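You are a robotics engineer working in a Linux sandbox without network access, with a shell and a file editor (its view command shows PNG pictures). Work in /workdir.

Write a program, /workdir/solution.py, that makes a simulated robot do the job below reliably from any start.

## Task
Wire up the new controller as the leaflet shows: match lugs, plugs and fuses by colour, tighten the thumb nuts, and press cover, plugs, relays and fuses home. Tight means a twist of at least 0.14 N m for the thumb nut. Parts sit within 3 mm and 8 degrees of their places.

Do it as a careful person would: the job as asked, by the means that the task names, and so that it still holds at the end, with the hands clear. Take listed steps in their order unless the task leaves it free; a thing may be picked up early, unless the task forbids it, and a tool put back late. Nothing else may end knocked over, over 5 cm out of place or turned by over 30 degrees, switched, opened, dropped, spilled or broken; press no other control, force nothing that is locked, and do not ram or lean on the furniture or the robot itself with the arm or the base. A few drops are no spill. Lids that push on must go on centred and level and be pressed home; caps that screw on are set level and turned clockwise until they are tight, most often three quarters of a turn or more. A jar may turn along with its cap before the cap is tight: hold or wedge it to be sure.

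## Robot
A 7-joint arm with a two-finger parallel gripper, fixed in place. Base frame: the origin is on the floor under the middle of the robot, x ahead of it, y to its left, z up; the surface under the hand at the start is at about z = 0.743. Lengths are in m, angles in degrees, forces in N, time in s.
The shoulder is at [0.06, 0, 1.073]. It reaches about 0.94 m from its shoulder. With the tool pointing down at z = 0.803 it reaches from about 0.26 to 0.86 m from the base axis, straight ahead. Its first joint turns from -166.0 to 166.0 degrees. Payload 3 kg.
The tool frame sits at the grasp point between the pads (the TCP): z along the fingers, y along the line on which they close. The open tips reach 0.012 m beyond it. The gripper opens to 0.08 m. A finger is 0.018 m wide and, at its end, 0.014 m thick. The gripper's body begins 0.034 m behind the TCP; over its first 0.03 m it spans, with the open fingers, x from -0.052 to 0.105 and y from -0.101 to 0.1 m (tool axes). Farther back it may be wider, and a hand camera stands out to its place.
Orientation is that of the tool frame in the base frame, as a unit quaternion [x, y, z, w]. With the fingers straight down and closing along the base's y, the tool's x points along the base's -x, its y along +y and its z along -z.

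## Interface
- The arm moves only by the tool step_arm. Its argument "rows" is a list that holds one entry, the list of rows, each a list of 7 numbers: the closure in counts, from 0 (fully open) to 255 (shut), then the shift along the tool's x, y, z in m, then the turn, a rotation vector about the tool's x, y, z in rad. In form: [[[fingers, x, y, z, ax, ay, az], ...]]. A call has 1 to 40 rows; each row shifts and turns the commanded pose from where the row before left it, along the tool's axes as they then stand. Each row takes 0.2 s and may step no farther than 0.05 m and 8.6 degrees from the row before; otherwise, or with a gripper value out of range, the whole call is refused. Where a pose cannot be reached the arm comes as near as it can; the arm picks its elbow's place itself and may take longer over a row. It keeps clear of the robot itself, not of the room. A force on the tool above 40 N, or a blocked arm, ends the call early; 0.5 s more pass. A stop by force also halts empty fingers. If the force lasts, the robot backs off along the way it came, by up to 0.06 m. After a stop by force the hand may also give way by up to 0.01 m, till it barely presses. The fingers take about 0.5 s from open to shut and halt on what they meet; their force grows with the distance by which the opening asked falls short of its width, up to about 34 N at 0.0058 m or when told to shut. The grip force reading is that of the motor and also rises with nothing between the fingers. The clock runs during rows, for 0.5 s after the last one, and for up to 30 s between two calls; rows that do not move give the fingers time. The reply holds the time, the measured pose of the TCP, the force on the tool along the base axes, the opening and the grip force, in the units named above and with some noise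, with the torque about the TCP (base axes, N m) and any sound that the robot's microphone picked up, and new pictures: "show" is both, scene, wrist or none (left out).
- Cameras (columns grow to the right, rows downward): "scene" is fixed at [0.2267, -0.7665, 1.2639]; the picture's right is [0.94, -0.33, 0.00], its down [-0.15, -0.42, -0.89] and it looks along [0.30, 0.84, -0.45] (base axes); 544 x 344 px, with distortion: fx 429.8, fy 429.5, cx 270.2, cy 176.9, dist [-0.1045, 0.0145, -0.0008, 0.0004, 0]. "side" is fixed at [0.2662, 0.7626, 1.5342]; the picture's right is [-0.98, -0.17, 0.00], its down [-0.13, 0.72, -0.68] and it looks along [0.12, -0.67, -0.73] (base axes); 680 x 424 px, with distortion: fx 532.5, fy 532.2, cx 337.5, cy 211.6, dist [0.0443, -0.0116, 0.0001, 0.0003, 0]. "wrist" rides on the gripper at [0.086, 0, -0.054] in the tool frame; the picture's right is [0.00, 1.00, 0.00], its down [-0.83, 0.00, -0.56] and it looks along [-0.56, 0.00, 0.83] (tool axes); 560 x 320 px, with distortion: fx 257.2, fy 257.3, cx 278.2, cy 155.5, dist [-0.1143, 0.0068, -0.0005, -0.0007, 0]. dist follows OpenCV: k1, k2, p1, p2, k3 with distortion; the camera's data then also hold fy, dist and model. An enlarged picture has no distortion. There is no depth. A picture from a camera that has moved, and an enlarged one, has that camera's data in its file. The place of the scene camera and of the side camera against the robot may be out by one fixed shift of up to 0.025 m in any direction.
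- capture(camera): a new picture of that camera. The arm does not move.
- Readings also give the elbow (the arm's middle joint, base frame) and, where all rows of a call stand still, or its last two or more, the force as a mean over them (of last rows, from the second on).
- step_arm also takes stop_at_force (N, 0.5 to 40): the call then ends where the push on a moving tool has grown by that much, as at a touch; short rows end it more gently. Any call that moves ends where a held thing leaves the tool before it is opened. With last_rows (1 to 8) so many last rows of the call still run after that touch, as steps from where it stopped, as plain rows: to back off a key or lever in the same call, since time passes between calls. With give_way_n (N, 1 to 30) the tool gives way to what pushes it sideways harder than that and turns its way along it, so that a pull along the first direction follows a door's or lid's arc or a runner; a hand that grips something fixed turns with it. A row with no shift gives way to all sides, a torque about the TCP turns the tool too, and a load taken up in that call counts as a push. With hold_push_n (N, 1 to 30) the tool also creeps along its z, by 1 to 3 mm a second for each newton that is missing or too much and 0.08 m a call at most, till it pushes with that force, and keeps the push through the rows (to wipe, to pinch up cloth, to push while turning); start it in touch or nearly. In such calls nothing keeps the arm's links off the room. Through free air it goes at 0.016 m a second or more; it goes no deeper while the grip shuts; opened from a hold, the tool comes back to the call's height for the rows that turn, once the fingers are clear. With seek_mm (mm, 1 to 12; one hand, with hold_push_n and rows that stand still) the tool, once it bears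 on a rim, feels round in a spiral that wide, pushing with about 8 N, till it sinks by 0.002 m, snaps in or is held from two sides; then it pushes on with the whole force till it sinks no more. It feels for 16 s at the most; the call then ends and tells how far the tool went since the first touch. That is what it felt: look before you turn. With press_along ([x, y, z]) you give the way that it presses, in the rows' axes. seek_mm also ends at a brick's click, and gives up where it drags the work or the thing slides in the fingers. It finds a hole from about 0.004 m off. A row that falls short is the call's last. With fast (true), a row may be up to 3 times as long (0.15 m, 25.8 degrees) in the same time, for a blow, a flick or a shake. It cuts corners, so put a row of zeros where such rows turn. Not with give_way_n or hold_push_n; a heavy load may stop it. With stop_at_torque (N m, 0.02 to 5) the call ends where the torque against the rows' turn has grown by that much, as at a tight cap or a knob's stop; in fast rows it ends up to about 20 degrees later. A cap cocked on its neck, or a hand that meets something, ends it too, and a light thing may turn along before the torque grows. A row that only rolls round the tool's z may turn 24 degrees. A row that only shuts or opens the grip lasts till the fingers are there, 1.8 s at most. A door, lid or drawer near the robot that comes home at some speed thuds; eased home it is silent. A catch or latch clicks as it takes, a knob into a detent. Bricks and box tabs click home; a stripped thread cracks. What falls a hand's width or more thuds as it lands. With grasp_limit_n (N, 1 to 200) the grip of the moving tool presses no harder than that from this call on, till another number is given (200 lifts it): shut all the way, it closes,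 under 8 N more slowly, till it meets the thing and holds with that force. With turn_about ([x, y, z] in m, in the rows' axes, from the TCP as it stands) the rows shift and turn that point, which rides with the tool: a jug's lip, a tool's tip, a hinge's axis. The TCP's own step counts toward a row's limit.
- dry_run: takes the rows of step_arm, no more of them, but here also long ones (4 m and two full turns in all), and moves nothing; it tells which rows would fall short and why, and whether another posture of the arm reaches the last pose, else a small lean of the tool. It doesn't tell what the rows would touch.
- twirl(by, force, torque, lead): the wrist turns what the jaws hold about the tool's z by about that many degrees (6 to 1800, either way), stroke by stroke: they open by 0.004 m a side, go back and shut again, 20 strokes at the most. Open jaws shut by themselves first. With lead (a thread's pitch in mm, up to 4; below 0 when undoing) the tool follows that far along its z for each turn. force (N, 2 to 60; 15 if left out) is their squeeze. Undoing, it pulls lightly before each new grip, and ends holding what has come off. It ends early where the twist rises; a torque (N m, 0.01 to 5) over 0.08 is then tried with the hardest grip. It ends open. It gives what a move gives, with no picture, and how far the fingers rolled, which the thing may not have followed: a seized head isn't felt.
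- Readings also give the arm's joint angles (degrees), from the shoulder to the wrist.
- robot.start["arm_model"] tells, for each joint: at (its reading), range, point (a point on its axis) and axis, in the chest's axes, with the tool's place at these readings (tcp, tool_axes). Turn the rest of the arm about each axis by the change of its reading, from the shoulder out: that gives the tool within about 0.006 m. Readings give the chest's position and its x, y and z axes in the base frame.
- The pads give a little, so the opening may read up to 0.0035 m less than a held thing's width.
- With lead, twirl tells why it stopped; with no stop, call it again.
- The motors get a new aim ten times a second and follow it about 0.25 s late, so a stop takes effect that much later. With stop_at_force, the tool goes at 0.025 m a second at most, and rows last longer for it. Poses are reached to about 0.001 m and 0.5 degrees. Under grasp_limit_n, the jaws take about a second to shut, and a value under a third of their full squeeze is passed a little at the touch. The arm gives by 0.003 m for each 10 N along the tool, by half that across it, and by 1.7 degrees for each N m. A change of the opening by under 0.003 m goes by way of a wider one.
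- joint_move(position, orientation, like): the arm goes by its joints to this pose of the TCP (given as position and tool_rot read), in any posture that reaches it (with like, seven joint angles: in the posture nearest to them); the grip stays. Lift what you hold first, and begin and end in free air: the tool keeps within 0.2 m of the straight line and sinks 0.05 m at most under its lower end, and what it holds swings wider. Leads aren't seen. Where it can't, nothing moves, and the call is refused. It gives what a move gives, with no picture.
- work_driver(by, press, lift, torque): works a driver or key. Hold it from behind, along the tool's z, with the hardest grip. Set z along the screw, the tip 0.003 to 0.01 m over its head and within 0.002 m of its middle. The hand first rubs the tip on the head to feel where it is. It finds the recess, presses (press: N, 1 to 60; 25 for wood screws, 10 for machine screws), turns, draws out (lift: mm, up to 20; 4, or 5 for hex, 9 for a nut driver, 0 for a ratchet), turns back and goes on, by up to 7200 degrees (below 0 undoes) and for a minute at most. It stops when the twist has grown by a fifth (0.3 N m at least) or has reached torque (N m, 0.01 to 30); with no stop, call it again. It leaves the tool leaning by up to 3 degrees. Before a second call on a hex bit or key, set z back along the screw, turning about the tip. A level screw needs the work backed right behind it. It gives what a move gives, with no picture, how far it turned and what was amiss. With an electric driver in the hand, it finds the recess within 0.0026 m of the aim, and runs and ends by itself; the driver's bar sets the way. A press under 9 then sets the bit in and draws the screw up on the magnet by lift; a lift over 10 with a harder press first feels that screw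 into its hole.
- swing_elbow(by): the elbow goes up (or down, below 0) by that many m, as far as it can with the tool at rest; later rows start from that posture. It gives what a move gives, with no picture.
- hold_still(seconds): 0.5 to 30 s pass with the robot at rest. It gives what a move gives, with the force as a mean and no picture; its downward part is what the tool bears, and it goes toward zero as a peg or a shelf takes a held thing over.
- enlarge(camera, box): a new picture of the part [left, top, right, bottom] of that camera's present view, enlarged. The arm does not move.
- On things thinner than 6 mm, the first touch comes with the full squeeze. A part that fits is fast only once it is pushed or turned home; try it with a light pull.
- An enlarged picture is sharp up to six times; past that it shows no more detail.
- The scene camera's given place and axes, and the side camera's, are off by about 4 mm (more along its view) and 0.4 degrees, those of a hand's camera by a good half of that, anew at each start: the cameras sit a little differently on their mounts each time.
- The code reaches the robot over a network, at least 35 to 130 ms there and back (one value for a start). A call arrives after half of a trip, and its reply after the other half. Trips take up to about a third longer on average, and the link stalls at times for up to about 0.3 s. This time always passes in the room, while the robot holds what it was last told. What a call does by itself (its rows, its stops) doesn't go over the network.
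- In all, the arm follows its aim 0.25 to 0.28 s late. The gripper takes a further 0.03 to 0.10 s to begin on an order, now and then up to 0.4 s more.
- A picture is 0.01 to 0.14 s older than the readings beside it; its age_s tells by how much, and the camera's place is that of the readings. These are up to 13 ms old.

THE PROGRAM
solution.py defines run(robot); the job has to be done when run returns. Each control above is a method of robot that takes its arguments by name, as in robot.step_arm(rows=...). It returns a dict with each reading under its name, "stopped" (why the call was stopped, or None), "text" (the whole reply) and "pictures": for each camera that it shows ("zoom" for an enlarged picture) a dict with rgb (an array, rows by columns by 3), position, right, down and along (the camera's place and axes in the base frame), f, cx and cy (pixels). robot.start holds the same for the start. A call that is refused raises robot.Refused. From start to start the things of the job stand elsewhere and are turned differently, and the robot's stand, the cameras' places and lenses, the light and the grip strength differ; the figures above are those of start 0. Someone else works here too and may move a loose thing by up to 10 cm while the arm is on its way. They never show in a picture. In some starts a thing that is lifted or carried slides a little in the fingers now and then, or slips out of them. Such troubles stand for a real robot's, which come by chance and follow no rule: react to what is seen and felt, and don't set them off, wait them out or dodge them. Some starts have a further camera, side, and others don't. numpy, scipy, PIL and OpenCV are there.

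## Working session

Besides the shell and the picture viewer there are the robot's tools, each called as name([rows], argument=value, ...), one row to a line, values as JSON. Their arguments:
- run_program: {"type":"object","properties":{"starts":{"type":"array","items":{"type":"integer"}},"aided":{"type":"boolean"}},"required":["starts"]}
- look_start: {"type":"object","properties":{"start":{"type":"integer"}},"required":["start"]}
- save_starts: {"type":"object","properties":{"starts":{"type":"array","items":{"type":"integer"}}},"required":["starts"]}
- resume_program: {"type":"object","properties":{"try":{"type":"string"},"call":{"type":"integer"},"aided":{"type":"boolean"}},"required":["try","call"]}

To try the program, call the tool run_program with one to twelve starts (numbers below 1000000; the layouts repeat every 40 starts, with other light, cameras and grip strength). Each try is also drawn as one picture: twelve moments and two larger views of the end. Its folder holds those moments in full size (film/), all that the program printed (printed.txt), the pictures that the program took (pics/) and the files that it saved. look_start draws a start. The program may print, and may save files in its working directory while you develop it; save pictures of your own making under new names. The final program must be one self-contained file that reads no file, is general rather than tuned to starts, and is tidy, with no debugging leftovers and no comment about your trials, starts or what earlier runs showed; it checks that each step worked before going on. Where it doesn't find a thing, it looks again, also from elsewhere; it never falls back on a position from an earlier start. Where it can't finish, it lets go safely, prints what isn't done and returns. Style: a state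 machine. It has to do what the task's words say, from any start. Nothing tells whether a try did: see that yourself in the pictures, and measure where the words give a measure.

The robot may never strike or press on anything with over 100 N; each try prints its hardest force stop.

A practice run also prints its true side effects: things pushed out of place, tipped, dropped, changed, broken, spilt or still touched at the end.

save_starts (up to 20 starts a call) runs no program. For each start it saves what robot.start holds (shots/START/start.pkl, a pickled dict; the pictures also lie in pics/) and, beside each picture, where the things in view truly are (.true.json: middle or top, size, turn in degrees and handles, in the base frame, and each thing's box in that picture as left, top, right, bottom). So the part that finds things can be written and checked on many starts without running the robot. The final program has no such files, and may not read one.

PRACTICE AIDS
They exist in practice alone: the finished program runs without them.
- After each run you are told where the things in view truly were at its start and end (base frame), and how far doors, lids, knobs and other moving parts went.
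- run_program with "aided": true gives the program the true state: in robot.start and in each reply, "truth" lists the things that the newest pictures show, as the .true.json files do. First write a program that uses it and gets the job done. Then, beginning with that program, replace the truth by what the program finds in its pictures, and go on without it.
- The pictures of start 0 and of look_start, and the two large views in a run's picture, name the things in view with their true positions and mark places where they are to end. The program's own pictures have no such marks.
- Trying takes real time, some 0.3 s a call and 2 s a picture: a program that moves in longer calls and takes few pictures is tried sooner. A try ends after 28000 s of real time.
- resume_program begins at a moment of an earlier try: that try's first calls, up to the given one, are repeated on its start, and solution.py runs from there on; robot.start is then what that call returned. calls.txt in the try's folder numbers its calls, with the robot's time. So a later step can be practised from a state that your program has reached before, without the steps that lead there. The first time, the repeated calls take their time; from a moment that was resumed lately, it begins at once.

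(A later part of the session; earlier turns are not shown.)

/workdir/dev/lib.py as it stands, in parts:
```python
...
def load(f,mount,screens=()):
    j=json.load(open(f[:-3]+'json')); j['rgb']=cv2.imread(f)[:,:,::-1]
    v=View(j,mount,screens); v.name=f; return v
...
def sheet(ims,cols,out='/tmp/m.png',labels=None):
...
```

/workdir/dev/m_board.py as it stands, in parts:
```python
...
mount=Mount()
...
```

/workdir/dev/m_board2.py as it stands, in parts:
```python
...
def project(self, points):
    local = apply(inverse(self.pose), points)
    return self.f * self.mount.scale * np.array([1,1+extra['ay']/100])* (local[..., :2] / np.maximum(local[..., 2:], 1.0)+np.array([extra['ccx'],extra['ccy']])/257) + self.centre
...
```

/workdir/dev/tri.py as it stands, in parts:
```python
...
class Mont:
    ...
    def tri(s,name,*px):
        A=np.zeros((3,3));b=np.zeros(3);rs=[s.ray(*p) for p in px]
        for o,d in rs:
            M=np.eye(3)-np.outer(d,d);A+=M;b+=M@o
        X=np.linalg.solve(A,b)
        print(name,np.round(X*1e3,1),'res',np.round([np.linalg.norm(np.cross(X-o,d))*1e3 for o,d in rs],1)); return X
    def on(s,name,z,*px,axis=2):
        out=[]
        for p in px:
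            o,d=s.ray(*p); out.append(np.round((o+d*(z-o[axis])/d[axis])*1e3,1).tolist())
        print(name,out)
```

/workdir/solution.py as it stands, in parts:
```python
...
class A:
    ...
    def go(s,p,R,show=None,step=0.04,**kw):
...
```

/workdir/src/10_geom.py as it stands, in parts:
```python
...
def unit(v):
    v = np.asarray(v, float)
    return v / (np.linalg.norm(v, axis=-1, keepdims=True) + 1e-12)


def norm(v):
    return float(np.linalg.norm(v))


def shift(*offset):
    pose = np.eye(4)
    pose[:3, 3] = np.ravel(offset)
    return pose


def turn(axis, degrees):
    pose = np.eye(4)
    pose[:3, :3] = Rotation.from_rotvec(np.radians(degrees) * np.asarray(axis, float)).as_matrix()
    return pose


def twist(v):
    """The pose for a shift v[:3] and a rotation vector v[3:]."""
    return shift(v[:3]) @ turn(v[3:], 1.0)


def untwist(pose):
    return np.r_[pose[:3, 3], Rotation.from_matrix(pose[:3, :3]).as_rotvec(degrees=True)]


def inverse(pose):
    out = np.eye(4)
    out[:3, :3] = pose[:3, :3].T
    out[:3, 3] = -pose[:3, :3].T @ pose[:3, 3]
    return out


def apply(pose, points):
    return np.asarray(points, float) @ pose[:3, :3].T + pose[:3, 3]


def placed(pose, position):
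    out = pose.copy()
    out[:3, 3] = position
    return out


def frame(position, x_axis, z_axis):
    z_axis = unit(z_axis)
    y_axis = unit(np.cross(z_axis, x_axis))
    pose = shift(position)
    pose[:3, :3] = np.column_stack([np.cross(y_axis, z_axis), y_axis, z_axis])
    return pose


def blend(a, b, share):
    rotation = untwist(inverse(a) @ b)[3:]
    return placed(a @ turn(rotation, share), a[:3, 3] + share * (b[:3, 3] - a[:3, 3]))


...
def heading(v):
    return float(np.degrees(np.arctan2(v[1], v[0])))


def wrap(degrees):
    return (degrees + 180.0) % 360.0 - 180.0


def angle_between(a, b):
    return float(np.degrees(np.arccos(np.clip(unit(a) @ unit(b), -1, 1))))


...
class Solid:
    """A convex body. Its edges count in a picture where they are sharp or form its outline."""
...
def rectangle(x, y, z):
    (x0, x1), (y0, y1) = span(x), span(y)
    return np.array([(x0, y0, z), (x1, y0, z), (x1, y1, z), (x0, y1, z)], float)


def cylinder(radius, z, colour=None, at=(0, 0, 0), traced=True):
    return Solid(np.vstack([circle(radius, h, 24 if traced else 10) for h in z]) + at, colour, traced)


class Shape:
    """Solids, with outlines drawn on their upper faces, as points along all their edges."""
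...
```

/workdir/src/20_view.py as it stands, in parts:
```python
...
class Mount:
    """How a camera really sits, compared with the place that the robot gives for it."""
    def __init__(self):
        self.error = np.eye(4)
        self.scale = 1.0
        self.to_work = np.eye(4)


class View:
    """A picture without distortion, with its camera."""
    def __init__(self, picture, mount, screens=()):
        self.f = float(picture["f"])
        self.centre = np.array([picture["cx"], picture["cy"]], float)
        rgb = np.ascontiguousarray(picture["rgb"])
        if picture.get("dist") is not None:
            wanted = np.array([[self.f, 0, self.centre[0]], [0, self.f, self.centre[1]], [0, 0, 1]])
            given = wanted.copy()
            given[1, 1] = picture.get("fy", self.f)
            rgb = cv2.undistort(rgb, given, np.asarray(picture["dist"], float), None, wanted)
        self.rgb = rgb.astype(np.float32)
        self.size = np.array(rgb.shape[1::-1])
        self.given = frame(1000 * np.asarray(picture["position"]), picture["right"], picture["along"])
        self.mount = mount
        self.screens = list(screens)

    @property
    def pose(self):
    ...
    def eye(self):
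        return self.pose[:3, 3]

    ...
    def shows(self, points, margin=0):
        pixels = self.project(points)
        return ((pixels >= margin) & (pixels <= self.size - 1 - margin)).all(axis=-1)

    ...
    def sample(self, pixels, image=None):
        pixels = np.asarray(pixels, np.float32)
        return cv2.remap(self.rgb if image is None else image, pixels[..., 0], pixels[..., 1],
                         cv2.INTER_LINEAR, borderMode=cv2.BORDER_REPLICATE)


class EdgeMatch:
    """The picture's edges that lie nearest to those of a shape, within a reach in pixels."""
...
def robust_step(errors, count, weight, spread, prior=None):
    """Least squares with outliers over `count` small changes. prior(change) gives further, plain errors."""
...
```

```bash
cd /workdir/dev; cat > m_board3.py <<'E'
from m_board import *
from tri import Mont
mount.error=twist([-0.82,1.15,3.89,0.39,0.02,0.06]); mount.scale=1.0026; mount.to_work=inverse(shift(375-.45,51-.28,743-.7))
class C:
    def __init__(s,f): s.v=load(f,mount); s.p=s.v.eye/1000
    def rays(s,p): return s.v.rays(p)
P='/workdir/runs/005_start0/pics/'
m=Mont([P+f'{k:03d}_zoom.png' for k in (7,10,12,14,17,19,21,24)],2,1.4,cam=C)
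if __name__=='__main__':
  m.on('relay slots',.0221,(1014,704),(1063,720),(981,738),(998,785),(1082,738),(1099,785),(1032,786),(1049,832))
  m.on('tower slot',.030,(163,147),(211,284),(167,151),(207,280))
  m.on('divider',.024,(480,54),(491,346))
  m.on('tray plate',-.001,(491,965),(490,1228),(862,949))
  m.on('fuse nest',.012,(95,1032),(180,1209),(424,1031),(345,1210),(128,1048),(148,1193),(372,1048),(392,1193))
  m.on('lug',.0062,(284,1444),(241,1444),(264,1444),(284,1401),(340,1422),(340,1466))
  m.on('lug sleeve',.010,(365,1446),(514,1446),(440,1409),(440,1480),(548,1444),(700,1430),(700,1454))
  m.on('plug',.013,(1137,1652),(1264,1652),(1262,1762),(1137,1760))
  m.on('plug nose',.011,(1321,1665),(1319,1746))
  m=Mont([f'/workdir/runs/006_start0/pics/0{k}_zoom.png' for k in (39,41,46,48,50,53,55,59,63,68,72,74,81,84,89)],3,cam=C)
  m.on('plug mouth',.057,(1395,1384),(1481,1384),(1409,1396),(1467,1396),(1407,1417),(1471,1417),(1403,1392),(1475,1421),(1397,1376),axis=0)
  m.on('base',.006,(393,558),(345,1336),(633,560))
  m.tri('base corner',(393,556),(1478,1029))
  m.tri('post',(1630,1041),(1160,628))
  m.on('post',.022,(1630,1041),(1596,1041),(1590,1200),(1650,1200),(1060,1110))
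  m.on('harness lug',.022,(1395,190),(1441,292))
  m.on('harness lug',.022,(873,1078),(966,1125))
  m.on('board edge',0,(415,640),(530,1380),(450,1322),(565,750),(650,688),(1245,100),(1180,40))
  m.on('ctrl',0.002,(800,172),(905,172))
  m.on('ctrl',0.036,(801,113),(912,113))
  m=Mont([f'/workdir/runs/004_start0/pics/{k}.png' for k in ('003_wrist','004_zoom')],2,1.5,cam=C)
  m.on('ctrl far',0.036,(1217,293),(1394,293))
  m.on('leaflet foot',0.0,(864,295),(1663,293))
  views=[load(f,mount) for f in sorted(glob.glob('/workdir/runs/004_start0/pics/*wrist.png'))]
  ims=[]
  for v in views:
    gx,gy=np.meshgrid(np.arange(500,-150,-1.5),np.arange(550,-400,-1.5),indexing='ij')
    P=np.dstack([gx,gy,0*gx]); im=v.sample(v.project(P))*v.shows(P)[...,None]
    im=im[:,:,::-1].astype(np.uint8).copy()
    for x in range(-100,500,100):
        for y in range(-300,550,100): cv2.drawMarker(im,(int((550-y)/1.5),int((500-x)/1.5)),(0,0,255) if x==0 and y==0 else (255,255,0),0,6)
    ims.append(im)
  sheet(ims[:4],2)
E
python3 m_board3.py
```

```text
relay slots [[-29.8, -154.0, 22.1], [-32.7, -162.2, 22.1], [-35.8, -148.2, 22.1], [-44.2, -150.9, 22.1], [-35.9, -165.4, 22.1], [-44.3, -168.2, 22.1], [-44.4, -156.8, 22.1], [-52.8, -159.5, 22.1]]
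tower slot [[12.1, 116.3, 30.0], [-11.3, 109.0, 30.0], [11.4, 115.6, 30.0], [-10.7, 109.6, 30.0]]
divider [[26.5, 64.1, 24.0], [-24.8, 61.6, 24.0]]
tray plate [[19.8, 150.4, -1.0], [-29.9, 149.9, -1.0], [19.4, 344.4, -1.0]]
fuse nest [[10.6, 218.8, 12.0], [-21.0, 205.1, 12.0], [10.8, 162.8, 12.0], [-21.2, 176.4, 12.0], [7.8, 213.3, 12.0], [-18.1, 210.6, 12.0], [7.8, 171.6, 12.0], [-18.1, 168.2, 12.0]]
lug [[135.3, 227.0, 6.2], [135.3, 234.4, 6.2], [135.3, 230.4, 6.2], [142.9, 226.9, 6.2], [139.2, 217.2, 6.2], [131.4, 217.2, 6.2]]
lug sleeve [[135.8, 212.8, 10.0], [135.8, 187.4, 10.0], [142.2, 200.1, 10.0], [129.9, 200.0, 10.0], [136.2, 181.6, 10.0], [138.6, 155.7, 10.0], [134.4, 155.6, 10.0]]
plug [[120.5, -224.6, 13.0], [120.4, -246.1, 13.0], [100.6, -245.8, 13.0], [101.2, -224.4, 13.0]]
plug nose [[117.2, -256.1, 11.0], [102.5, -255.9, 11.0]]
plug mouth [[57.0, -174.4, 6.6], [57.0, -197.1, 6.8], [57.0, -178.1, 11.3], [57.0, -193.1, 11.4], [57.0, -177.5, 19.2], [57.0, -193.7, 19.3], [57.0, -176.5, 9.8], [57.0, -194.6, 20.7], [57.0, -174.9, 3.4]]
base [[-24.1, -122.1, 6.0], [-24.9, -287.5, 6.0], [24.6, -122.7, 6.0]]
base corner [ -24.3 -121.6    7.4] res [0.4 0.4]
post [ -64.9 -122.4   16.2] res [1.3 1.3]
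post [[-64.8, -119.4, 22.0], [-55.8, -117.8, 22.0], [-57.9, -75.6, 22.0], [-72.6, -78.2, 22.0], [-63.7, 80.2, 22.0]]
harness lug [[-15.2, 89.7, 22.0], [-40.6, 78.4, 22.0]]
harness lug [[-14.1, 80.0, 22.0], [-39.9, 88.4, 22.0]]
board edge [[44.5, -299.4, 0.0], [-80.0, -285.2, 0.0], [-55.4, -299.5, 0.0], [-79.9, 121.3, -0.0], [-53.6, 136.3, 0.0], [19.5, 134.5, 0.0], [39.5, 156.3, 0.0]]
ctrl [[184.2, 23.2, 2.0], [184.2, -42.8, 2.0]]
ctrl [[193.3, 20.6, 36.0], [193.2, -43.6, 36.0]]
ctrl far [[341.6, 20.6, 36.0], [341.5, -62.4, 36.0]]
leaflet foot [[367.8, 209.6, 0.0], [368.5, -212.1, 0.0]]
```

View /tmp/m.png

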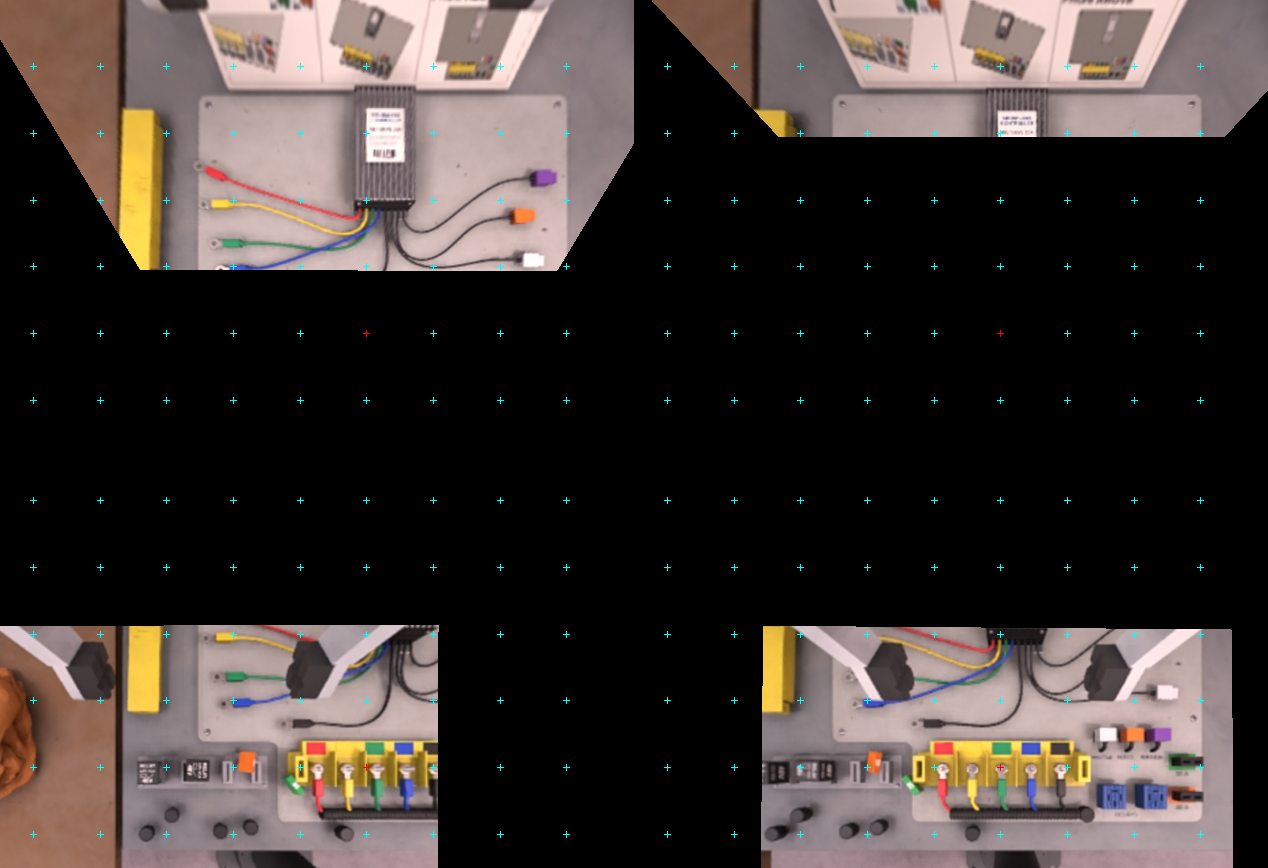

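```bash
cd /workdir; cat > src/15_model.py <<'E'
# --------------------------------------------------------------------------- the board and the hand

SURFACE_HEIGHT = 743.0
TABLE = -3.0
STUDS = {"black": -84.0, "blue": -42.0, "green": 0.0, "yellow": 42.0, "red": 84.0}
PLUG_SOCKETS = {"purple": -224.0, "orange": -186.0, "white": -148.0}
RELAY_SOCKETS = [(-40.0, -158.0, 22.0), (-40.0, -215.0, 22.0)]
FUSE_HOLDERS = {"green": (10.0, -270.0, 18.0), "orange": (-40.0, -270.0, 18.0)}
RELAY_NESTS = [(-5.0, 262.0, 13.0), (-5.0, 319.0, 13.0)]
FUSE_NESTS = [(-5.0, 170.0, 13.0), (-5.0, 212.0, 13.0)]
STUD_TOP = 27.0
RING_SEAT = 17.3

BOARD = Shape(
    [box(35.8, 15.9, (8, 30), "yellow", at=(0, y, 0)) for y in (-113, 113)]
    + [box((39.1, 57), 22.9, (6.7, 24), c, at=(0, y, 0)) for c, y in PLUG_SOCKETS.items()]
    + [box(34, 32, (-22, 0), "blue", at=p) for p in RELAY_SOCKETS]
    + [box(13.7, 31.7, (-18, 0), "black", at=p) for p in FUSE_HOLDERS.values()]
    + [box(50, 244, (0, 8), "yellow", traced=False), box((16, 40), 208, (0, 12.5), "yellow", traced=False),
       box((-74, -56), (-131, 82), (0, 19), "black", traced=False),
       box((178, 350), (-63, 23), (0, 40), "black", traced=False)]
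    + [box(50, 2.2, (8, 24), "yellow", at=(0, y, 0), traced=False) for y in (-63, -21, 21, 63)]
    + [box((-58, -14), 12, (10, 22), c, at=(0, y, 0), traced=False) for c, y in STUDS.items()]
    + [cylinder(8, (8, RING_SEAT), "metal", at=(0, y, 0), traced=False) for y in STUDS.values()]
    + [cylinder(2.5, (8, STUD_TOP), "metal", at=(0, y, 0), traced=False) for y in STUDS.values()]
    + [box((24, 39), 8, (0, 19), "black", at=(0, y, 0), traced=False) for y in PLUG_SOCKETS.values()]
    + [box((39, 56), 22, (0, 6.7), "black", at=(0, y, 0), traced=False) for y in PLUG_SOCKETS.values()],
    [rectangle(18, 27.9, 12.65) + (29, y, 0) for c, y in STUDS.items() if c != "yellow"]
    + [rectangle(24, 40, 0.1) + (x, y, 0) for x, y, _ in FUSE_HOLDERS.values()],
    spacing=2.0)

TRAY = Shape([box((-30, 20), (150, 344), (TABLE, -1), traced=False)]
             + [box(32, 14, (-14, 0), at=p, traced=False) for p in FUSE_NESTS]
             + [box(32, 30, (-14, 0), at=p, traced=False) for p in RELAY_NESTS])

# Coloured spots by which the board is first made out: colour, x, y.
LANDMARKS = (
    [("blue", x + dx, y + dy) for x, y, _ in RELAY_SOCKETS for dx in (-8, 8) for dy in (-8, 8)]
    + [("yellow", x, y) for x in (-15, 15) for y in (-113, -63, -21, 21, 63, 113)]
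    + [(c, x, y) for c, y in STUDS.items() if c != "black" for x in (-28, 29)]
    + [(c, x, y) for c, y in PLUG_SOCKETS.items() if c != "white" for x in (44, 52)]
    + [("grey", x, y) for x in (-105, 85) for y in (-240, -160, -80, 0)])

DOWN = turn(Y, 180)


def finger_shape(side):
    def section(z, half_width, inner, outer):
        return [(x, side * y, z) for x in (-half_width, half_width) for y in (inner, outer)]

    return Shape([Solid(section(12.2, 8.8, 0, 13.5) + section(-6.3, 8.8, 0, 14.5)),
                  Solid(section(-6.3, 8.8, 7, 14.5) + section(-36, 10.5, 12, 26.5), traced=False)])


FINGERS = {side: finger_shape(side) for side in (-1, 1)}


def fingers_at(pose, opening):
    return [(shape, pose @ shift(0, side * opening / 2, 0)) for side, shape in FINGERS.items()]
E
cat > src/25_colour.py <<'E'
# --------------------------------------------------------------------------- colours

# Middle of the hue, half its range and the least saturation.
HUES = {"red": (357, 12, 0.42), "orange": (24, 12, 0.52), "yellow": (52, 13, 0.35),
        "green": (148, 28, 0.3), "blue": (222, 20, 0.38), "purple": (272, 22, 0.33)}


def ramp(values, zero, one):
    return np.clip((values - zero) / (one - zero), 0, 1).astype(np.float32)


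def grey_balance(rgb):
    """The camera's colour cast, from the grey surfaces that fill most of a wide picture."""
    pixels = rgb.reshape(-1, 3)[::7]
    pixels = pixels[(pixels.min(axis=1) > 50) & (pixels.max(axis=1) < 245)]
    tint = pixels / pixels.mean(axis=1, keepdims=True)
    grey = np.ptp(tint, axis=1) < 0.3
    if grey.sum() < 100:
        return np.ones(3, np.float32)
    light = pixels[:, 1] >= np.median(pixels[grey, 1])
    return np.median(tint[grey & light], axis=0).astype(np.float32)


def colour_map(view, colour):
    """For each pixel of the view, from 0 to 1, how well it matches the colour."""
    if colour not in view.maps:
        balanced = cv2.GaussianBlur(view.rgb / view.mount.cast, (0, 0), 0.6) / np.float32(255)
        hue, saturation, value = cv2.split(cv2.cvtColor(balanced, cv2.COLOR_RGB2HSV))
        if colour in HUES:
            middle, half, least = HUES[colour]
            match = (ramp(np.abs(wrap(hue - middle)), half + 3, half - 3)
                     * ramp(saturation, least - 0.08, least + 0.08) * ramp(value * saturation, 0.06, 0.12))
        else:
            plain = saturation < 0.25
            level = np.percentile(value[plain], 70) if plain.mean() > 0.05 else 0.7
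            match = {"grey": lambda: ramp(saturation, 0.3, 0.2),
                     "black": lambda: ramp(value / level, 0.66, 0.5) * ramp(value * saturation, 0.14, 0.09),
                     "white": lambda: ramp(value / level, 1.06, 1.14) * ramp(saturation, 0.25, 0.15)}[colour]()
        view.maps[colour] = match
    return view.maps[colour]


class Plan:
    """A level grid of points, on which pictures are laid out as if seen from above."""

    def __init__(self, x, y, z, cell):
        self.cell = cell
        gx, gy = np.meshgrid(np.arange(*x, cell), np.arange(*y, cell))
        self.points = np.dstack([gx, gy, np.full(gx.shape, float(z))])

    def lay(self, view, image):
        return view.sample(view.project(self.points), image) * view.shows(self.points)


def spot_board(view, middle, reach):
    """The board's rough pose in the base frame, and the share of its landmarks that agree."""
    plan = Plan(middle[0] + np.array([-reach, reach]), middle[1] + np.array([-reach, reach]),
                SURFACE_HEIGHT + 16, 4.0)
    pad, (rows, columns) = 70, plan.points.shape[:2]
    maps = {c: np.pad(cv2.GaussianBlur(plan.lay(view, colour_map(view, c)), (0, 0), 1.0), pad)
            for c in {mark[0] for mark in LANDMARKS}}
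    best = (0.0, np.eye(4))
    for yaw in np.arange(0, 360, 2.5):
        total = np.zeros((rows, columns), np.float32)
        offsets = np.rint(apply(turn(Z, yaw), [(x, y, 0) for _, x, y in LANDMARKS]) / plan.cell).astype(int) + pad
        for (colour, _, _), (i, j, _) in zip(LANDMARKS, offsets):
            total += maps[colour][j:j + rows, i:i + columns]
        if total.max() / len(LANDMARKS) > best[0]:
            x, y, _ = plan.points[np.unravel_index(total.argmax(), total.shape)]
            best = (total.max() / len(LANDMARKS), shift(x, y, SURFACE_HEIGHT) @ turn(Z, yaw))
    return best[1], best[0]


def register_board(views, mount, reaches, with_mount):
    """Fits the board's pose, and if asked the camera's mount, to the views. Gives the share of edges that agree."""
    for reach in reaches:
        matches = [EdgeMatch(view, BOARD, np.eye(4), reach) for view in views]
        to_work, error, scale = mount.to_work, untwist(mount.error), mount.scale

        def errors(change):
            mount.to_work = twist([*change[:3], 0, 0, change[3]]) @ to_work
            if with_mount:
                mount.error, mount.scale = twist(error + change[4:10]), scale + change[10] / 100
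            return np.concatenate([m.errors(np.eye(4)) for m in matches])

        def prior(change):
            return np.r_[(error + change[4:10]) / (1.0, 1.0, 1.5, 0.1, 0.1, 0.1), (100 * (scale - 1) + change[10]) / 0.1]

        weight = np.concatenate([m.weight for m in matches])
        left = errors(robust_step(errors, 11 if with_mount else 4, weight, max(0.5, reach / 4),
                                  prior if with_mount else None))
    return float(np.mean((np.abs(left) < 1.2) & (weight > 0.2))) if len(left) > 100 else 0.0
E
python3 - <<'E'
import re
p='/workdir/src/20_view.py'; s=open(p).read()
s=s.replace("        self.to_work = np.eye(4)\n","        self.to_work = np.eye(4)\n        self.cast = np.ones(3, np.float32)\n")
s=s.replace("        self.screens = list(screens)\n","        self.screens = list(screens)\n        self.maps = {}\n")
open(p,'w').write(s)
E
cat > dev/t_spot.py <<'E'
from lib import *
import time
out={}
for s in range(40):
    r=[]
    for c in ('scene','side'):
        m=Mount(); v=load(f'/workdir/shots/{s}/pics/000_{c}.png',m); m.cast=grey_balance(v.rgb)
        t=time.time(); T,q=spot_board(v,(0,0),1000)
        r.append(f'{T[0,3]:.0f} {T[1,3]:.0f} {heading(T[:,0]):.0f} q{q:.2f}')
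    print(s,r,end=' | ' if s%2==0 else '\n')
print(time.time()-t)
E
cd dev; python3 t_spot.py
```

```text
0 ['384 36 0 q0.92', '392 56 0 q0.93'] | 1 ['364 88 0 q0.86', '368 60 0 q0.97']
2 ['292 296 45 q0.91', '276 308 45 q0.96'] | 3 ['412 320 45 q0.82', '388 328 45 q0.95']
4 ['392 416 45 q0.84', '388 408 45 q0.96'] | 5 ['324 264 45 q0.94', '312 272 45 q0.94']
6 ['404 244 45 q0.87', '388 264 45 q0.95'] | 7 ['364 220 45 q0.89', '376 216 45 q0.94']
8 ['420 176 45 q0.91', '408 188 45 q0.94'] | 9 ['408 256 45 q0.90', '388 276 45 q0.95']
10 ['436 252 45 q0.92', '416 264 45 q0.95'] | 11 ['344 332 45 q0.93', '332 332 45 q0.95']
12 ['328 372 42 q0.84', '328 392 45 q0.95'] | 13 ['460 224 45 q0.88', '452 232 45 q0.94']
14 ['324 324 45 q0.81', '336 324 45 q0.92'] | 15 ['340 392 45 q0.85', '360 376 45 q0.96']
16 ['416 244 45 q0.75', '456 216 45 q0.96'] | 17 ['408 344 45 q0.82', '412 348 45 q0.95']
18 ['208 -312 -45 q0.89', '220 -312 -45 q0.96'] | 19 ['260 316 45 q0.83', '288 312 45 q0.95']
20 ['312 296 45 q0.82', '312 300 45 q0.96'] | 21 ['340 292 45 q0.91', '364 272 45 q0.96']
22 ['360 316 45 q0.82', '352 308 45 q0.94'] | 23 ['420 404 42 q0.90', '416 408 45 q0.96']
24 ['292 332 45 q0.84', '308 308 45 q0.96'] | 25 ['356 292 45 q0.80', '360 272 45 q0.96']
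26 ['400 248 45 q0.94', '392 260 45 q0.95'] | 27 ['552 -20 0 q0.94', '548 -20 0 q0.95']
28 ['476 264 45 q0.95', '472 280 45 q0.95'] | 29 ['312 268 45 q0.82', '324 248 45 q0.97']
30 ['436 188 45 q0.87', '424 216 45 q0.96'] | 31 ['428 224 45 q0.88', '420 236 45 q0.96']
32 ['444 -112 0 q0.88', '460 -112 0 q0.96'] | 33 ['360 332 45 q0.94', '340 344 45 q0.94']
34 ['312 268 45 q0.81', '344 244 45 q0.93'] | 35 ['428 308 42 q0.87', '420 328 45 q0.91']
36 ['364 372 45 q0.80', '360 372 45 q0.97'] | 37 ['420 356 45 q0.83', '420 372 45 q0.95']
38 ['392 180 45 q0.88', '396 176 45 q0.95'] | 39 ['444 312 45 q0.91', '440 324 45 q0.93']
0.5824840068817139
```

```bash
cd /workdir; cat > src/30_arm.py <<'E'
# --------------------------------------------------------------------------- the arm

class Setback(Exception):
    """A step did not work out; the state machine decides what follows."""


def hand_pose(position, yaw, lean=0.0):
    """Fingers down, the camera on the side opposite to the heading `yaw`; a lean lifts the camera."""
    return shift(position) @ turn(Z, yaw) @ turn(Y, lean) @ DOWN


def lifted(pose, by):
    return shift(0, 0, by) @ pose


def at_least(pose, height):
    return lifted(pose, max(0.0, height - pose[2, 3]))


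class Linkage:
    """The arm's joints, to tell beforehand how comfortably a pose is reached."""

    def __init__(self, start):
        model = start["arm_model"]
        axes, tool = np.array(start["chest axes"]), np.array(model["tool_axes"])
        chest = frame(1000 * np.array(start["chest position"]), axes[0], axes[2])
        self.points = apply(chest, 1000 * np.array(model["point"]))
        self.axes = unit(np.array(model["axis"]) @ chest[:3, :3].T)
        self.tool = chest @ frame(1000 * np.array(model["tcp"]), tool[0], tool[2])
        self.rest, self.limits = np.array(model["at"]), np.array(model["range"])

    def forward(self, joints):
        turns = Rotation.from_rotvec(self.axes * np.radians(joints - self.rest)[:, None]).as_matrix()
        rotation, offset, points, axes = np.eye(3), np.zeros(3), [], []
        for point, axis, step in zip(self.points, self.axes, turns):
            points.append(rotation @ point + offset)
            axes.append(rotation @ axis)
            rotation = rotation @ step
            offset = points[-1] - rotation @ point
        tip = rotation @ self.tool[:3, 3] + offset
        return tip, rotation @ self.tool[:3, :3], np.hstack([np.cross(axes, tip - points) / 300, axes]).T

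    def margin(self, pose, roll):
        """Degrees left to the nearest joint limit at this pose in the base frame; below 0 if out of reach."""
        joints = np.array([heading(pose[:3, 3]), 25.0, 0.0, 115.0, 0.0, 45.0, -roll])
        freedom = np.array([1, 1, 0.3, 1, 1, 1, 1])
        for _ in range(25):
            tip, rotation, slope = self.forward(joints)
            error = np.r_[(pose[:3, 3] - tip) / 300, Rotation.from_matrix(pose[:3, :3] @ rotation.T).as_rotvec()]
            if norm(error) < 0.002:
                room = np.minimum(joints - self.limits[:, 0], self.limits[:, 1] - joints)
                return float(min(room.min(), joints[3] - 30))
            slope = slope * freedom
            step = np.degrees(freedom * (slope.T @ np.linalg.solve(slope @ slope.T + 1e-3 * np.eye(6), error)))
            joints += step * min(1.0, 20 / np.abs(step).max())
        return -90.0


class Arm:
    """Moves the hand and takes its pictures, in the board frame."""

    TRAVEL_HEIGHT = 95.0

    def __init__(self, robot):
        self.robot = robot
        self.mount = Mount()
        self.linkage = Linkage(robot.start)
        self.reply = robot.start
        self.opening = 80.0
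        self.squeeze = None
        self.base_aim = self.base_pose
        self.lens = robot.start["pictures"]["wrist"]
        self.camera = inverse(self.base_pose) @ View(self.lens, self.mount).given

    # ---- readings

    @property
    def base_pose(self):
        pose = shift(1000 * np.array(self.reply["position"]))
        pose[:3, :3] = Rotation.from_quat(self.reply["tool_rot"]).as_matrix()
        return pose

    @property
    def pose(self):
        return self.mount.to_work @ self.base_pose

    @property
    def aim(self):
        return self.mount.to_work @ self.base_aim

    @property
    def width(self):
        return 1000 * self.reply["width"]

    @property
    def force(self):
        return self.mount.to_work[:3, :3] @ self.reply["wrist_force"]

    @property
    def torque(self):
        return self.mount.to_work[:3, :3] @ self.reply["torque"]

    def bearing(self, point):
        """The heading from the robot to the point."""
        return heading(np.asarray(point)[:2] - self.mount.to_work[:2, 3])

    def attitude(self, pose):
        """The pose's lean, as a rotation vector, and its yaw, counted the way that the wrist can go."""
        lean = unit(np.cross(-Z, pose[:3, 2])) * angle_between(-Z, pose[:3, 2])
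        middle = self.bearing(pose[:3, 3]) - self.linkage.limits[6].mean()
        return lean, middle + wrap(heading(-(turn(lean, -1) @ pose)[:3, 0]) - middle)

    def margin(self, pose):
        roll = self.attitude(pose)[1] - self.bearing(pose[:3, 3])
        return self.linkage.margin(inverse(self.mount.to_work) @ pose, roll)

    # ---- moves

    def take_reply(self, reply, aim=None):
        self.reply = reply
        self.base_aim = self.base_pose if aim is None or reply["stopped"] else inverse(self.mount.to_work) @ aim
        return reply["stopped"]

    def follow(self, *poses, step=48.0, sweep=8.4, opening=None, squeeze=None, **options):
        """Goes through the poses in straight lines. Gives the reason if the robot stopped early."""
        if opening is not None:
            self.opening = float(np.clip(opening, 0, 80))
        if squeeze is not None and squeeze != self.squeeze:
            self.squeeze = options["grasp_limit_n"] = squeeze
        path = [self.aim]
        for pose in poses:
            begin = path[-1]
            distance, angle = gap(begin, pose)
            count = int(np.ceil(max(distance / step, angle / sweep, 1)))
            path += [blend(begin, pose, (i + 1) / count) for i in range(count)]
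        moves = [untwist(inverse(a) @ b) for a, b in zip(path, path[1:])]
        closure = round(255 * (1 - self.opening / 80))
        rows = [[closure, *np.round(np.r_[m[:3] / 1000, np.radians(m[3:])], 7).tolist()] for m in moves]
        drifts = "hold_push_n" in options or "give_way_n" in options
        for first in range(0, len(rows), 40):
            part = rows[first:first + 40]
            if self.take_reply(self.robot.step_arm(rows=[part], **options), None if drifts else path[first + len(part)]):
                break
        return self.reply["stopped"]

    def move(self, *poses, **options):
        stopped = self.follow(*poses, **options)
        if stopped:
            raise Setback(stopped)

    def stay(self, rows=1, **options):
        return self.follow(*[self.aim] * rows, **options)

    def travel(self, target, height=TRAVEL_HEIGHT, brisk=False, **options):
        """Goes up, across and down to the target, turning the wrist the way that its range allows."""
        begin, end = at_least(self.aim, height), at_least(target, height)
        (lean0, yaw0), (lean1, yaw1) = self.attitude(begin), self.attitude(end)
        if brisk:
            options.update(fast=True, step=80.0, sweep=17.0)
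        count = int(np.ceil(max(gap(begin, end)[0] / (0.98 * options.get("step", 48.0)), 1,
                                np.hypot(yaw1 - yaw0, norm(lean1 - lean0)) / (0.9 * options.get("sweep", 8.4)))))
        way = [placed(turn(lean0 + s * (lean1 - lean0), 1) @ hand_pose(0 * Z, yaw0 + s * (yaw1 - yaw0)),
                      begin[:3, 3] + s * (end[:3, 3] - begin[:3, 3])) for s in np.arange(1, count + 1) / count]
        rise = [begin] if gap(self.aim, begin)[0] > 1 else []
        sink = [target] if gap(end, target)[0] > 0.01 else []
        self.move(*rise, *way, *sink, **options)
        distance, angle = gap(self.pose, target)
        if distance > 6 or angle > 3:
            self.base_aim = self.base_pose
            raise Setback("the arm fell short of its goal")

    def settle(self, target, within=0.45, tries=3):
        """Corrects what is left between the measured pose and the target, sideways and in angle."""
        for _ in range(tries):
            if norm((self.pose - target)[:2, 3]) < within and gap(self.pose, target)[1] < 0.6:
                return
            self.move(target @ inverse(self.pose) @ self.aim)

    # ---- pictures

    def viewpoint(self, point, yaw, lean, distance):
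        """The hand's pose from which the camera sees the point, clear of the fingers."""
        pose = hand_pose(0 * Z, yaw, lean)
        return placed(pose, point - apply(pose @ self.camera, distance * unit([0, -0.15, 1])))

    def look(self, point, field):
        """An enlarged picture, about `field` wide at the point."""
        local = apply(inverse(self.pose @ self.camera), point)
        flat = local[:2] / max(local[2], 1.0)
        k1 = 0.0 if self.lens.get("dist") is None else self.lens["dist"][0]
        middle = self.lens["f"] * flat * (1 + k1 * min(flat @ flat, 1.5)) + (self.lens["cx"], self.lens["cy"])
        size = np.array(self.lens["rgb"].shape[1::-1])
        half = size / 2 * np.clip(self.lens["f"] * field / norm(local) / size[0], 1 / 6, 1)
        middle = np.clip(middle, half, size - half)
        reply = self.robot.enlarge(camera="wrist", box=np.rint(np.r_[middle - half, middle + half]).astype(int).tolist())
        return View(reply["pictures"]["zoom"], self.mount, fingers_at(self.pose, self.width))
E
cat > src/40_site.py <<'E'
# --------------------------------------------------------------------------- finding the board

def rough_board_poses(arm):
    """Guesses at the board's pose: from the fixed cameras, then from the hand looking around."""
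    for name, picture in arm.robot.start["pictures"].items():
        if name != "wrist":
            view = View(picture, Mount())
            view.mount.cast = grey_balance(view.rgb)
            yield spot_board(view, (0, 0), 1000)
    for bearing in (0, 45, 90, 0, -45, -90):
        arm.mount.to_work = shift(0, 0, -SURFACE_HEIGHT)
        spot = apply(turn(Z, bearing), (450, 0, 0))
        arm.travel(arm.viewpoint(spot, bearing, 20, 480), height=300)
        view = arm.look(spot, 1100)
        arm.mount.to_work = np.eye(4)
        arm.mount.cast = grey_balance(view.rgb)
        yield spot_board(view, spot, 600)


def locate_board(arm, rough):
    """Fits the board's pose and the camera's mount to pictures from several sides. Tells if they agree."""
    mount = arm.mount
    mount.to_work, mount.error, mount.scale = inverse(rough), np.eye(4), 1.0
    middle = np.array([0.0, -80.0, 15.0])
    outlook = arm.viewpoint(middle, 0, 30, 340)
    arm.travel(outlook, height=max(outlook[2, 3], arm.pose[2, 3]), brisk=True)
    wide = arm.look(middle, 520)
    mount.cast, mount.to_work = grey_balance(wide.rgb), np.eye(4)
    better, share = spot_board(wide, rough[:2, 3], 400)
    mount.to_work = inverse(better if share > 0.65 else rough)
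    if share <= 0.65:
        return False
    register_board([wide], mount, (9, 7, 5, 3, 2), False)
    views = [wide]
    for point, yaw, lean, distance, field in (((10, 0, 15), 0, 42, 220, 250), ((15, 70, 15), -75, 0, 160, 130),
                                              ((5, -190, 20), 0, -8, 180, 190), ((5, -200, 20), 90, 0, 160, 160),
                                              ((15, 70, 15), 105, 25, 170, 130)):
        pose = arm.viewpoint(np.array(point, float), yaw, lean, distance)
        if arm.margin(pose) > 3:
            arm.travel(pose, height=80, brisk=True)
            views.append(arm.look(point, field))
            register_board(views, mount, (14, 9, 6, 4), True)
    return register_board(views, mount, (4, 3, 2, 2), True) > 0.6
E
cat > dev/build.py <<'E'
"""build.py [extra ...]: solution.py = src/* (+ dev/trace.py and extras when given)"""
import glob,sys
parts=[open(f).read().strip('\n') for f in sorted(glob.glob('/workdir/src/*.py'))]
if len(sys.argv)>1:
    parts+=[open('/workdir/dev/tracer.py').read()]+[open(f).read() for f in sys.argv[1:] if f!='trace']
open('/workdir/solution.py','w').write('\n\n\n'.join(parts)+'\n')
E
cat > dev/tracer.py <<'E'
import pickle,time,sys as _sys
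np.set_printoptions(suppress=True,precision=2,linewidth=170)
LOG=open('log.pkl','wb'); NCALL=[0]; T0=time.time(); NV=[0]
class Counted:
    def __init__(s,r): s._r=r; s.start=r.start; s.Refused=r.Refused
    def __getattr__(s,n):
        f=getattr(s._r,n)
        def g(**kw):
            NCALL[0]+=1; s.kw={k:v for k,v in kw.items() if k!='rows'}; s.name=n
            return f(**kw)
        return g
_init=Arm.__init__
def _i(self,robot): _init(self,Counted(robot))
Arm.__init__=_i
def _where():
    f=_sys._getframe(2); o=[]
    while f and len(o)<3:
        if f.f_code.co_name not in ('follow','move','stay','run','<module>'): o.append(f.f_code.co_name)
        f=f.f_back
    return '<'.join(o)
_take=Arm.take_reply
STD=('clock','position','tool_rot','wrist_force','torque','width','finger_force','joint angles','elbow','chest ','joints allow')
def _t(self,reply,aim=None):
    r=_take(self,reply,aim); lean,yaw=self.attitude(self.pose)
    ex=[l for l in reply['text'].split('\n') if not l.startswith(STD)]
    print(f"  #{NCALL[0]} t{reply['clock']:.0f} {_where()} p{np.round(self.pose[:3,3],1)} y{yaw:.0f} l{norm(lean):.0f} d{np.round((self.pose-self.aim)[:3,3],1)} F{np.round(self.force,1)} w{self.width:.1f}/{reply['finger_force']:.0f}",' | '.join(ex))
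    pickle.dump(dict(kind='move',n=NCALL[0],reply={k:v for k,v in reply.items() if k!='pictures'},pose=self.pose,aim=self.aim,kw=self.robot.kw,opening=self.opening,mount=dict(self.mount.__dict__)),LOG); LOG.flush()
    return r
Arm.take_reply=_t
_look=Arm.look
def _l(self,point,field):
    v=_look(self,point,field)
    print(f'  #{NCALL[0]} view {NV[0]} {_where()} at {np.round(point)}'); v.number=NV[0]; NV[0]+=1
    pickle.dump(dict(kind='view',n=NCALL[0],number=v.number,where=_where(),point=np.array(point),pose=self.pose,width=self.width,given=v.given,f=v.f,centre=v.centre,mount=dict(self.mount.__dict__),png=cv2.imencode('.jpg',v.rgb[:,:,::-1].astype(np.uint8),[cv2.IMWRITE_JPEG_QUALITY,98,cv2.IMWRITE_JPEG_SAMPLING_FACTOR,cv2.IMWRITE_JPEG_SAMPLING_FACTOR_444])[1].tobytes()),LOG); LOG.flush()
    return v
Arm.look=_l
E
cat >> dev/lib.py <<'E'
import pickle
np.set_printoptions(suppress=True,precision=2,linewidth=170)
def rundir(n): return sorted(glob.glob(f'/workdir/runs/{int(n):03d}_*'))[0]
def readlog(d):
    if not isinstance(d,str) or d.isdigit(): d=rundir(d)
    L=[]
    with open(d+'/log.pkl','rb') as f:
        while True:
            try: L.append(pickle.load(f))
            except Exception: break
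    return L
def logviews(d,last=True):
    L=readlog(d); m=Mount(); m.__dict__.update([e for e in L if 'mount' in e][-1]['mount']); out=[]
    for e in L:
        if e['kind']=='view':
            G=e['given']
            v=View(dict(rgb=cv2.imdecode(np.frombuffer(e['png'],np.uint8),1)[:,:,::-1],f=e['f'],cx=e['centre'][0],cy=e['centre'][1],position=G[:3,3]/1000,right=G[:3,0],along=G[:3,2]),m,fingers_at(m.to_work@inverse(e['mount']['to_work'])@e['pose'],e['width']))
            v.e=e; out.append(v)
    return out
def bgr(v,sc=1,rot=True):
    im=v.rgb[:,:,::-1].astype(np.uint8)
    if sc!=1: im=cv2.resize(im,None,fx=sc,fy=sc,interpolation=cv2.INTER_AREA if sc<1 else cv2.INTER_CUBIC)
    return im[::-1,::-1].copy() if rot else im.copy()
E
cat > /tmp/x.py <<'E'
def run(robot):
    arm=Arm(robot)
    for rough,q in rough_board_poses(arm):
        if q>0.6 and locate_board(arm,rough): break
    print('BOARD',untwist(inverse(arm.mount.to_work)),'ERR',untwist(arm.mount.error),arm.mount.scale,'CAM',untwist(arm.camera@turn(Z,-90)),arm.mount.cast)
    for P,yaw,d,f in (((150,130,5),90,330,400),((200,370,10),90,330,440),((0,290,10),0,300,360),((0,200,10),0,200,180)):
        pose=arm.viewpoint(np.array(P,float),yaw,32,d); print(arm.margin(pose))
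        arm.travel(pose,brisk=True); arm.look(P,f)
    print(time.time()-T0)
E
python3 dev/build.py /tmp/x.py
```

```text
(no output)
```

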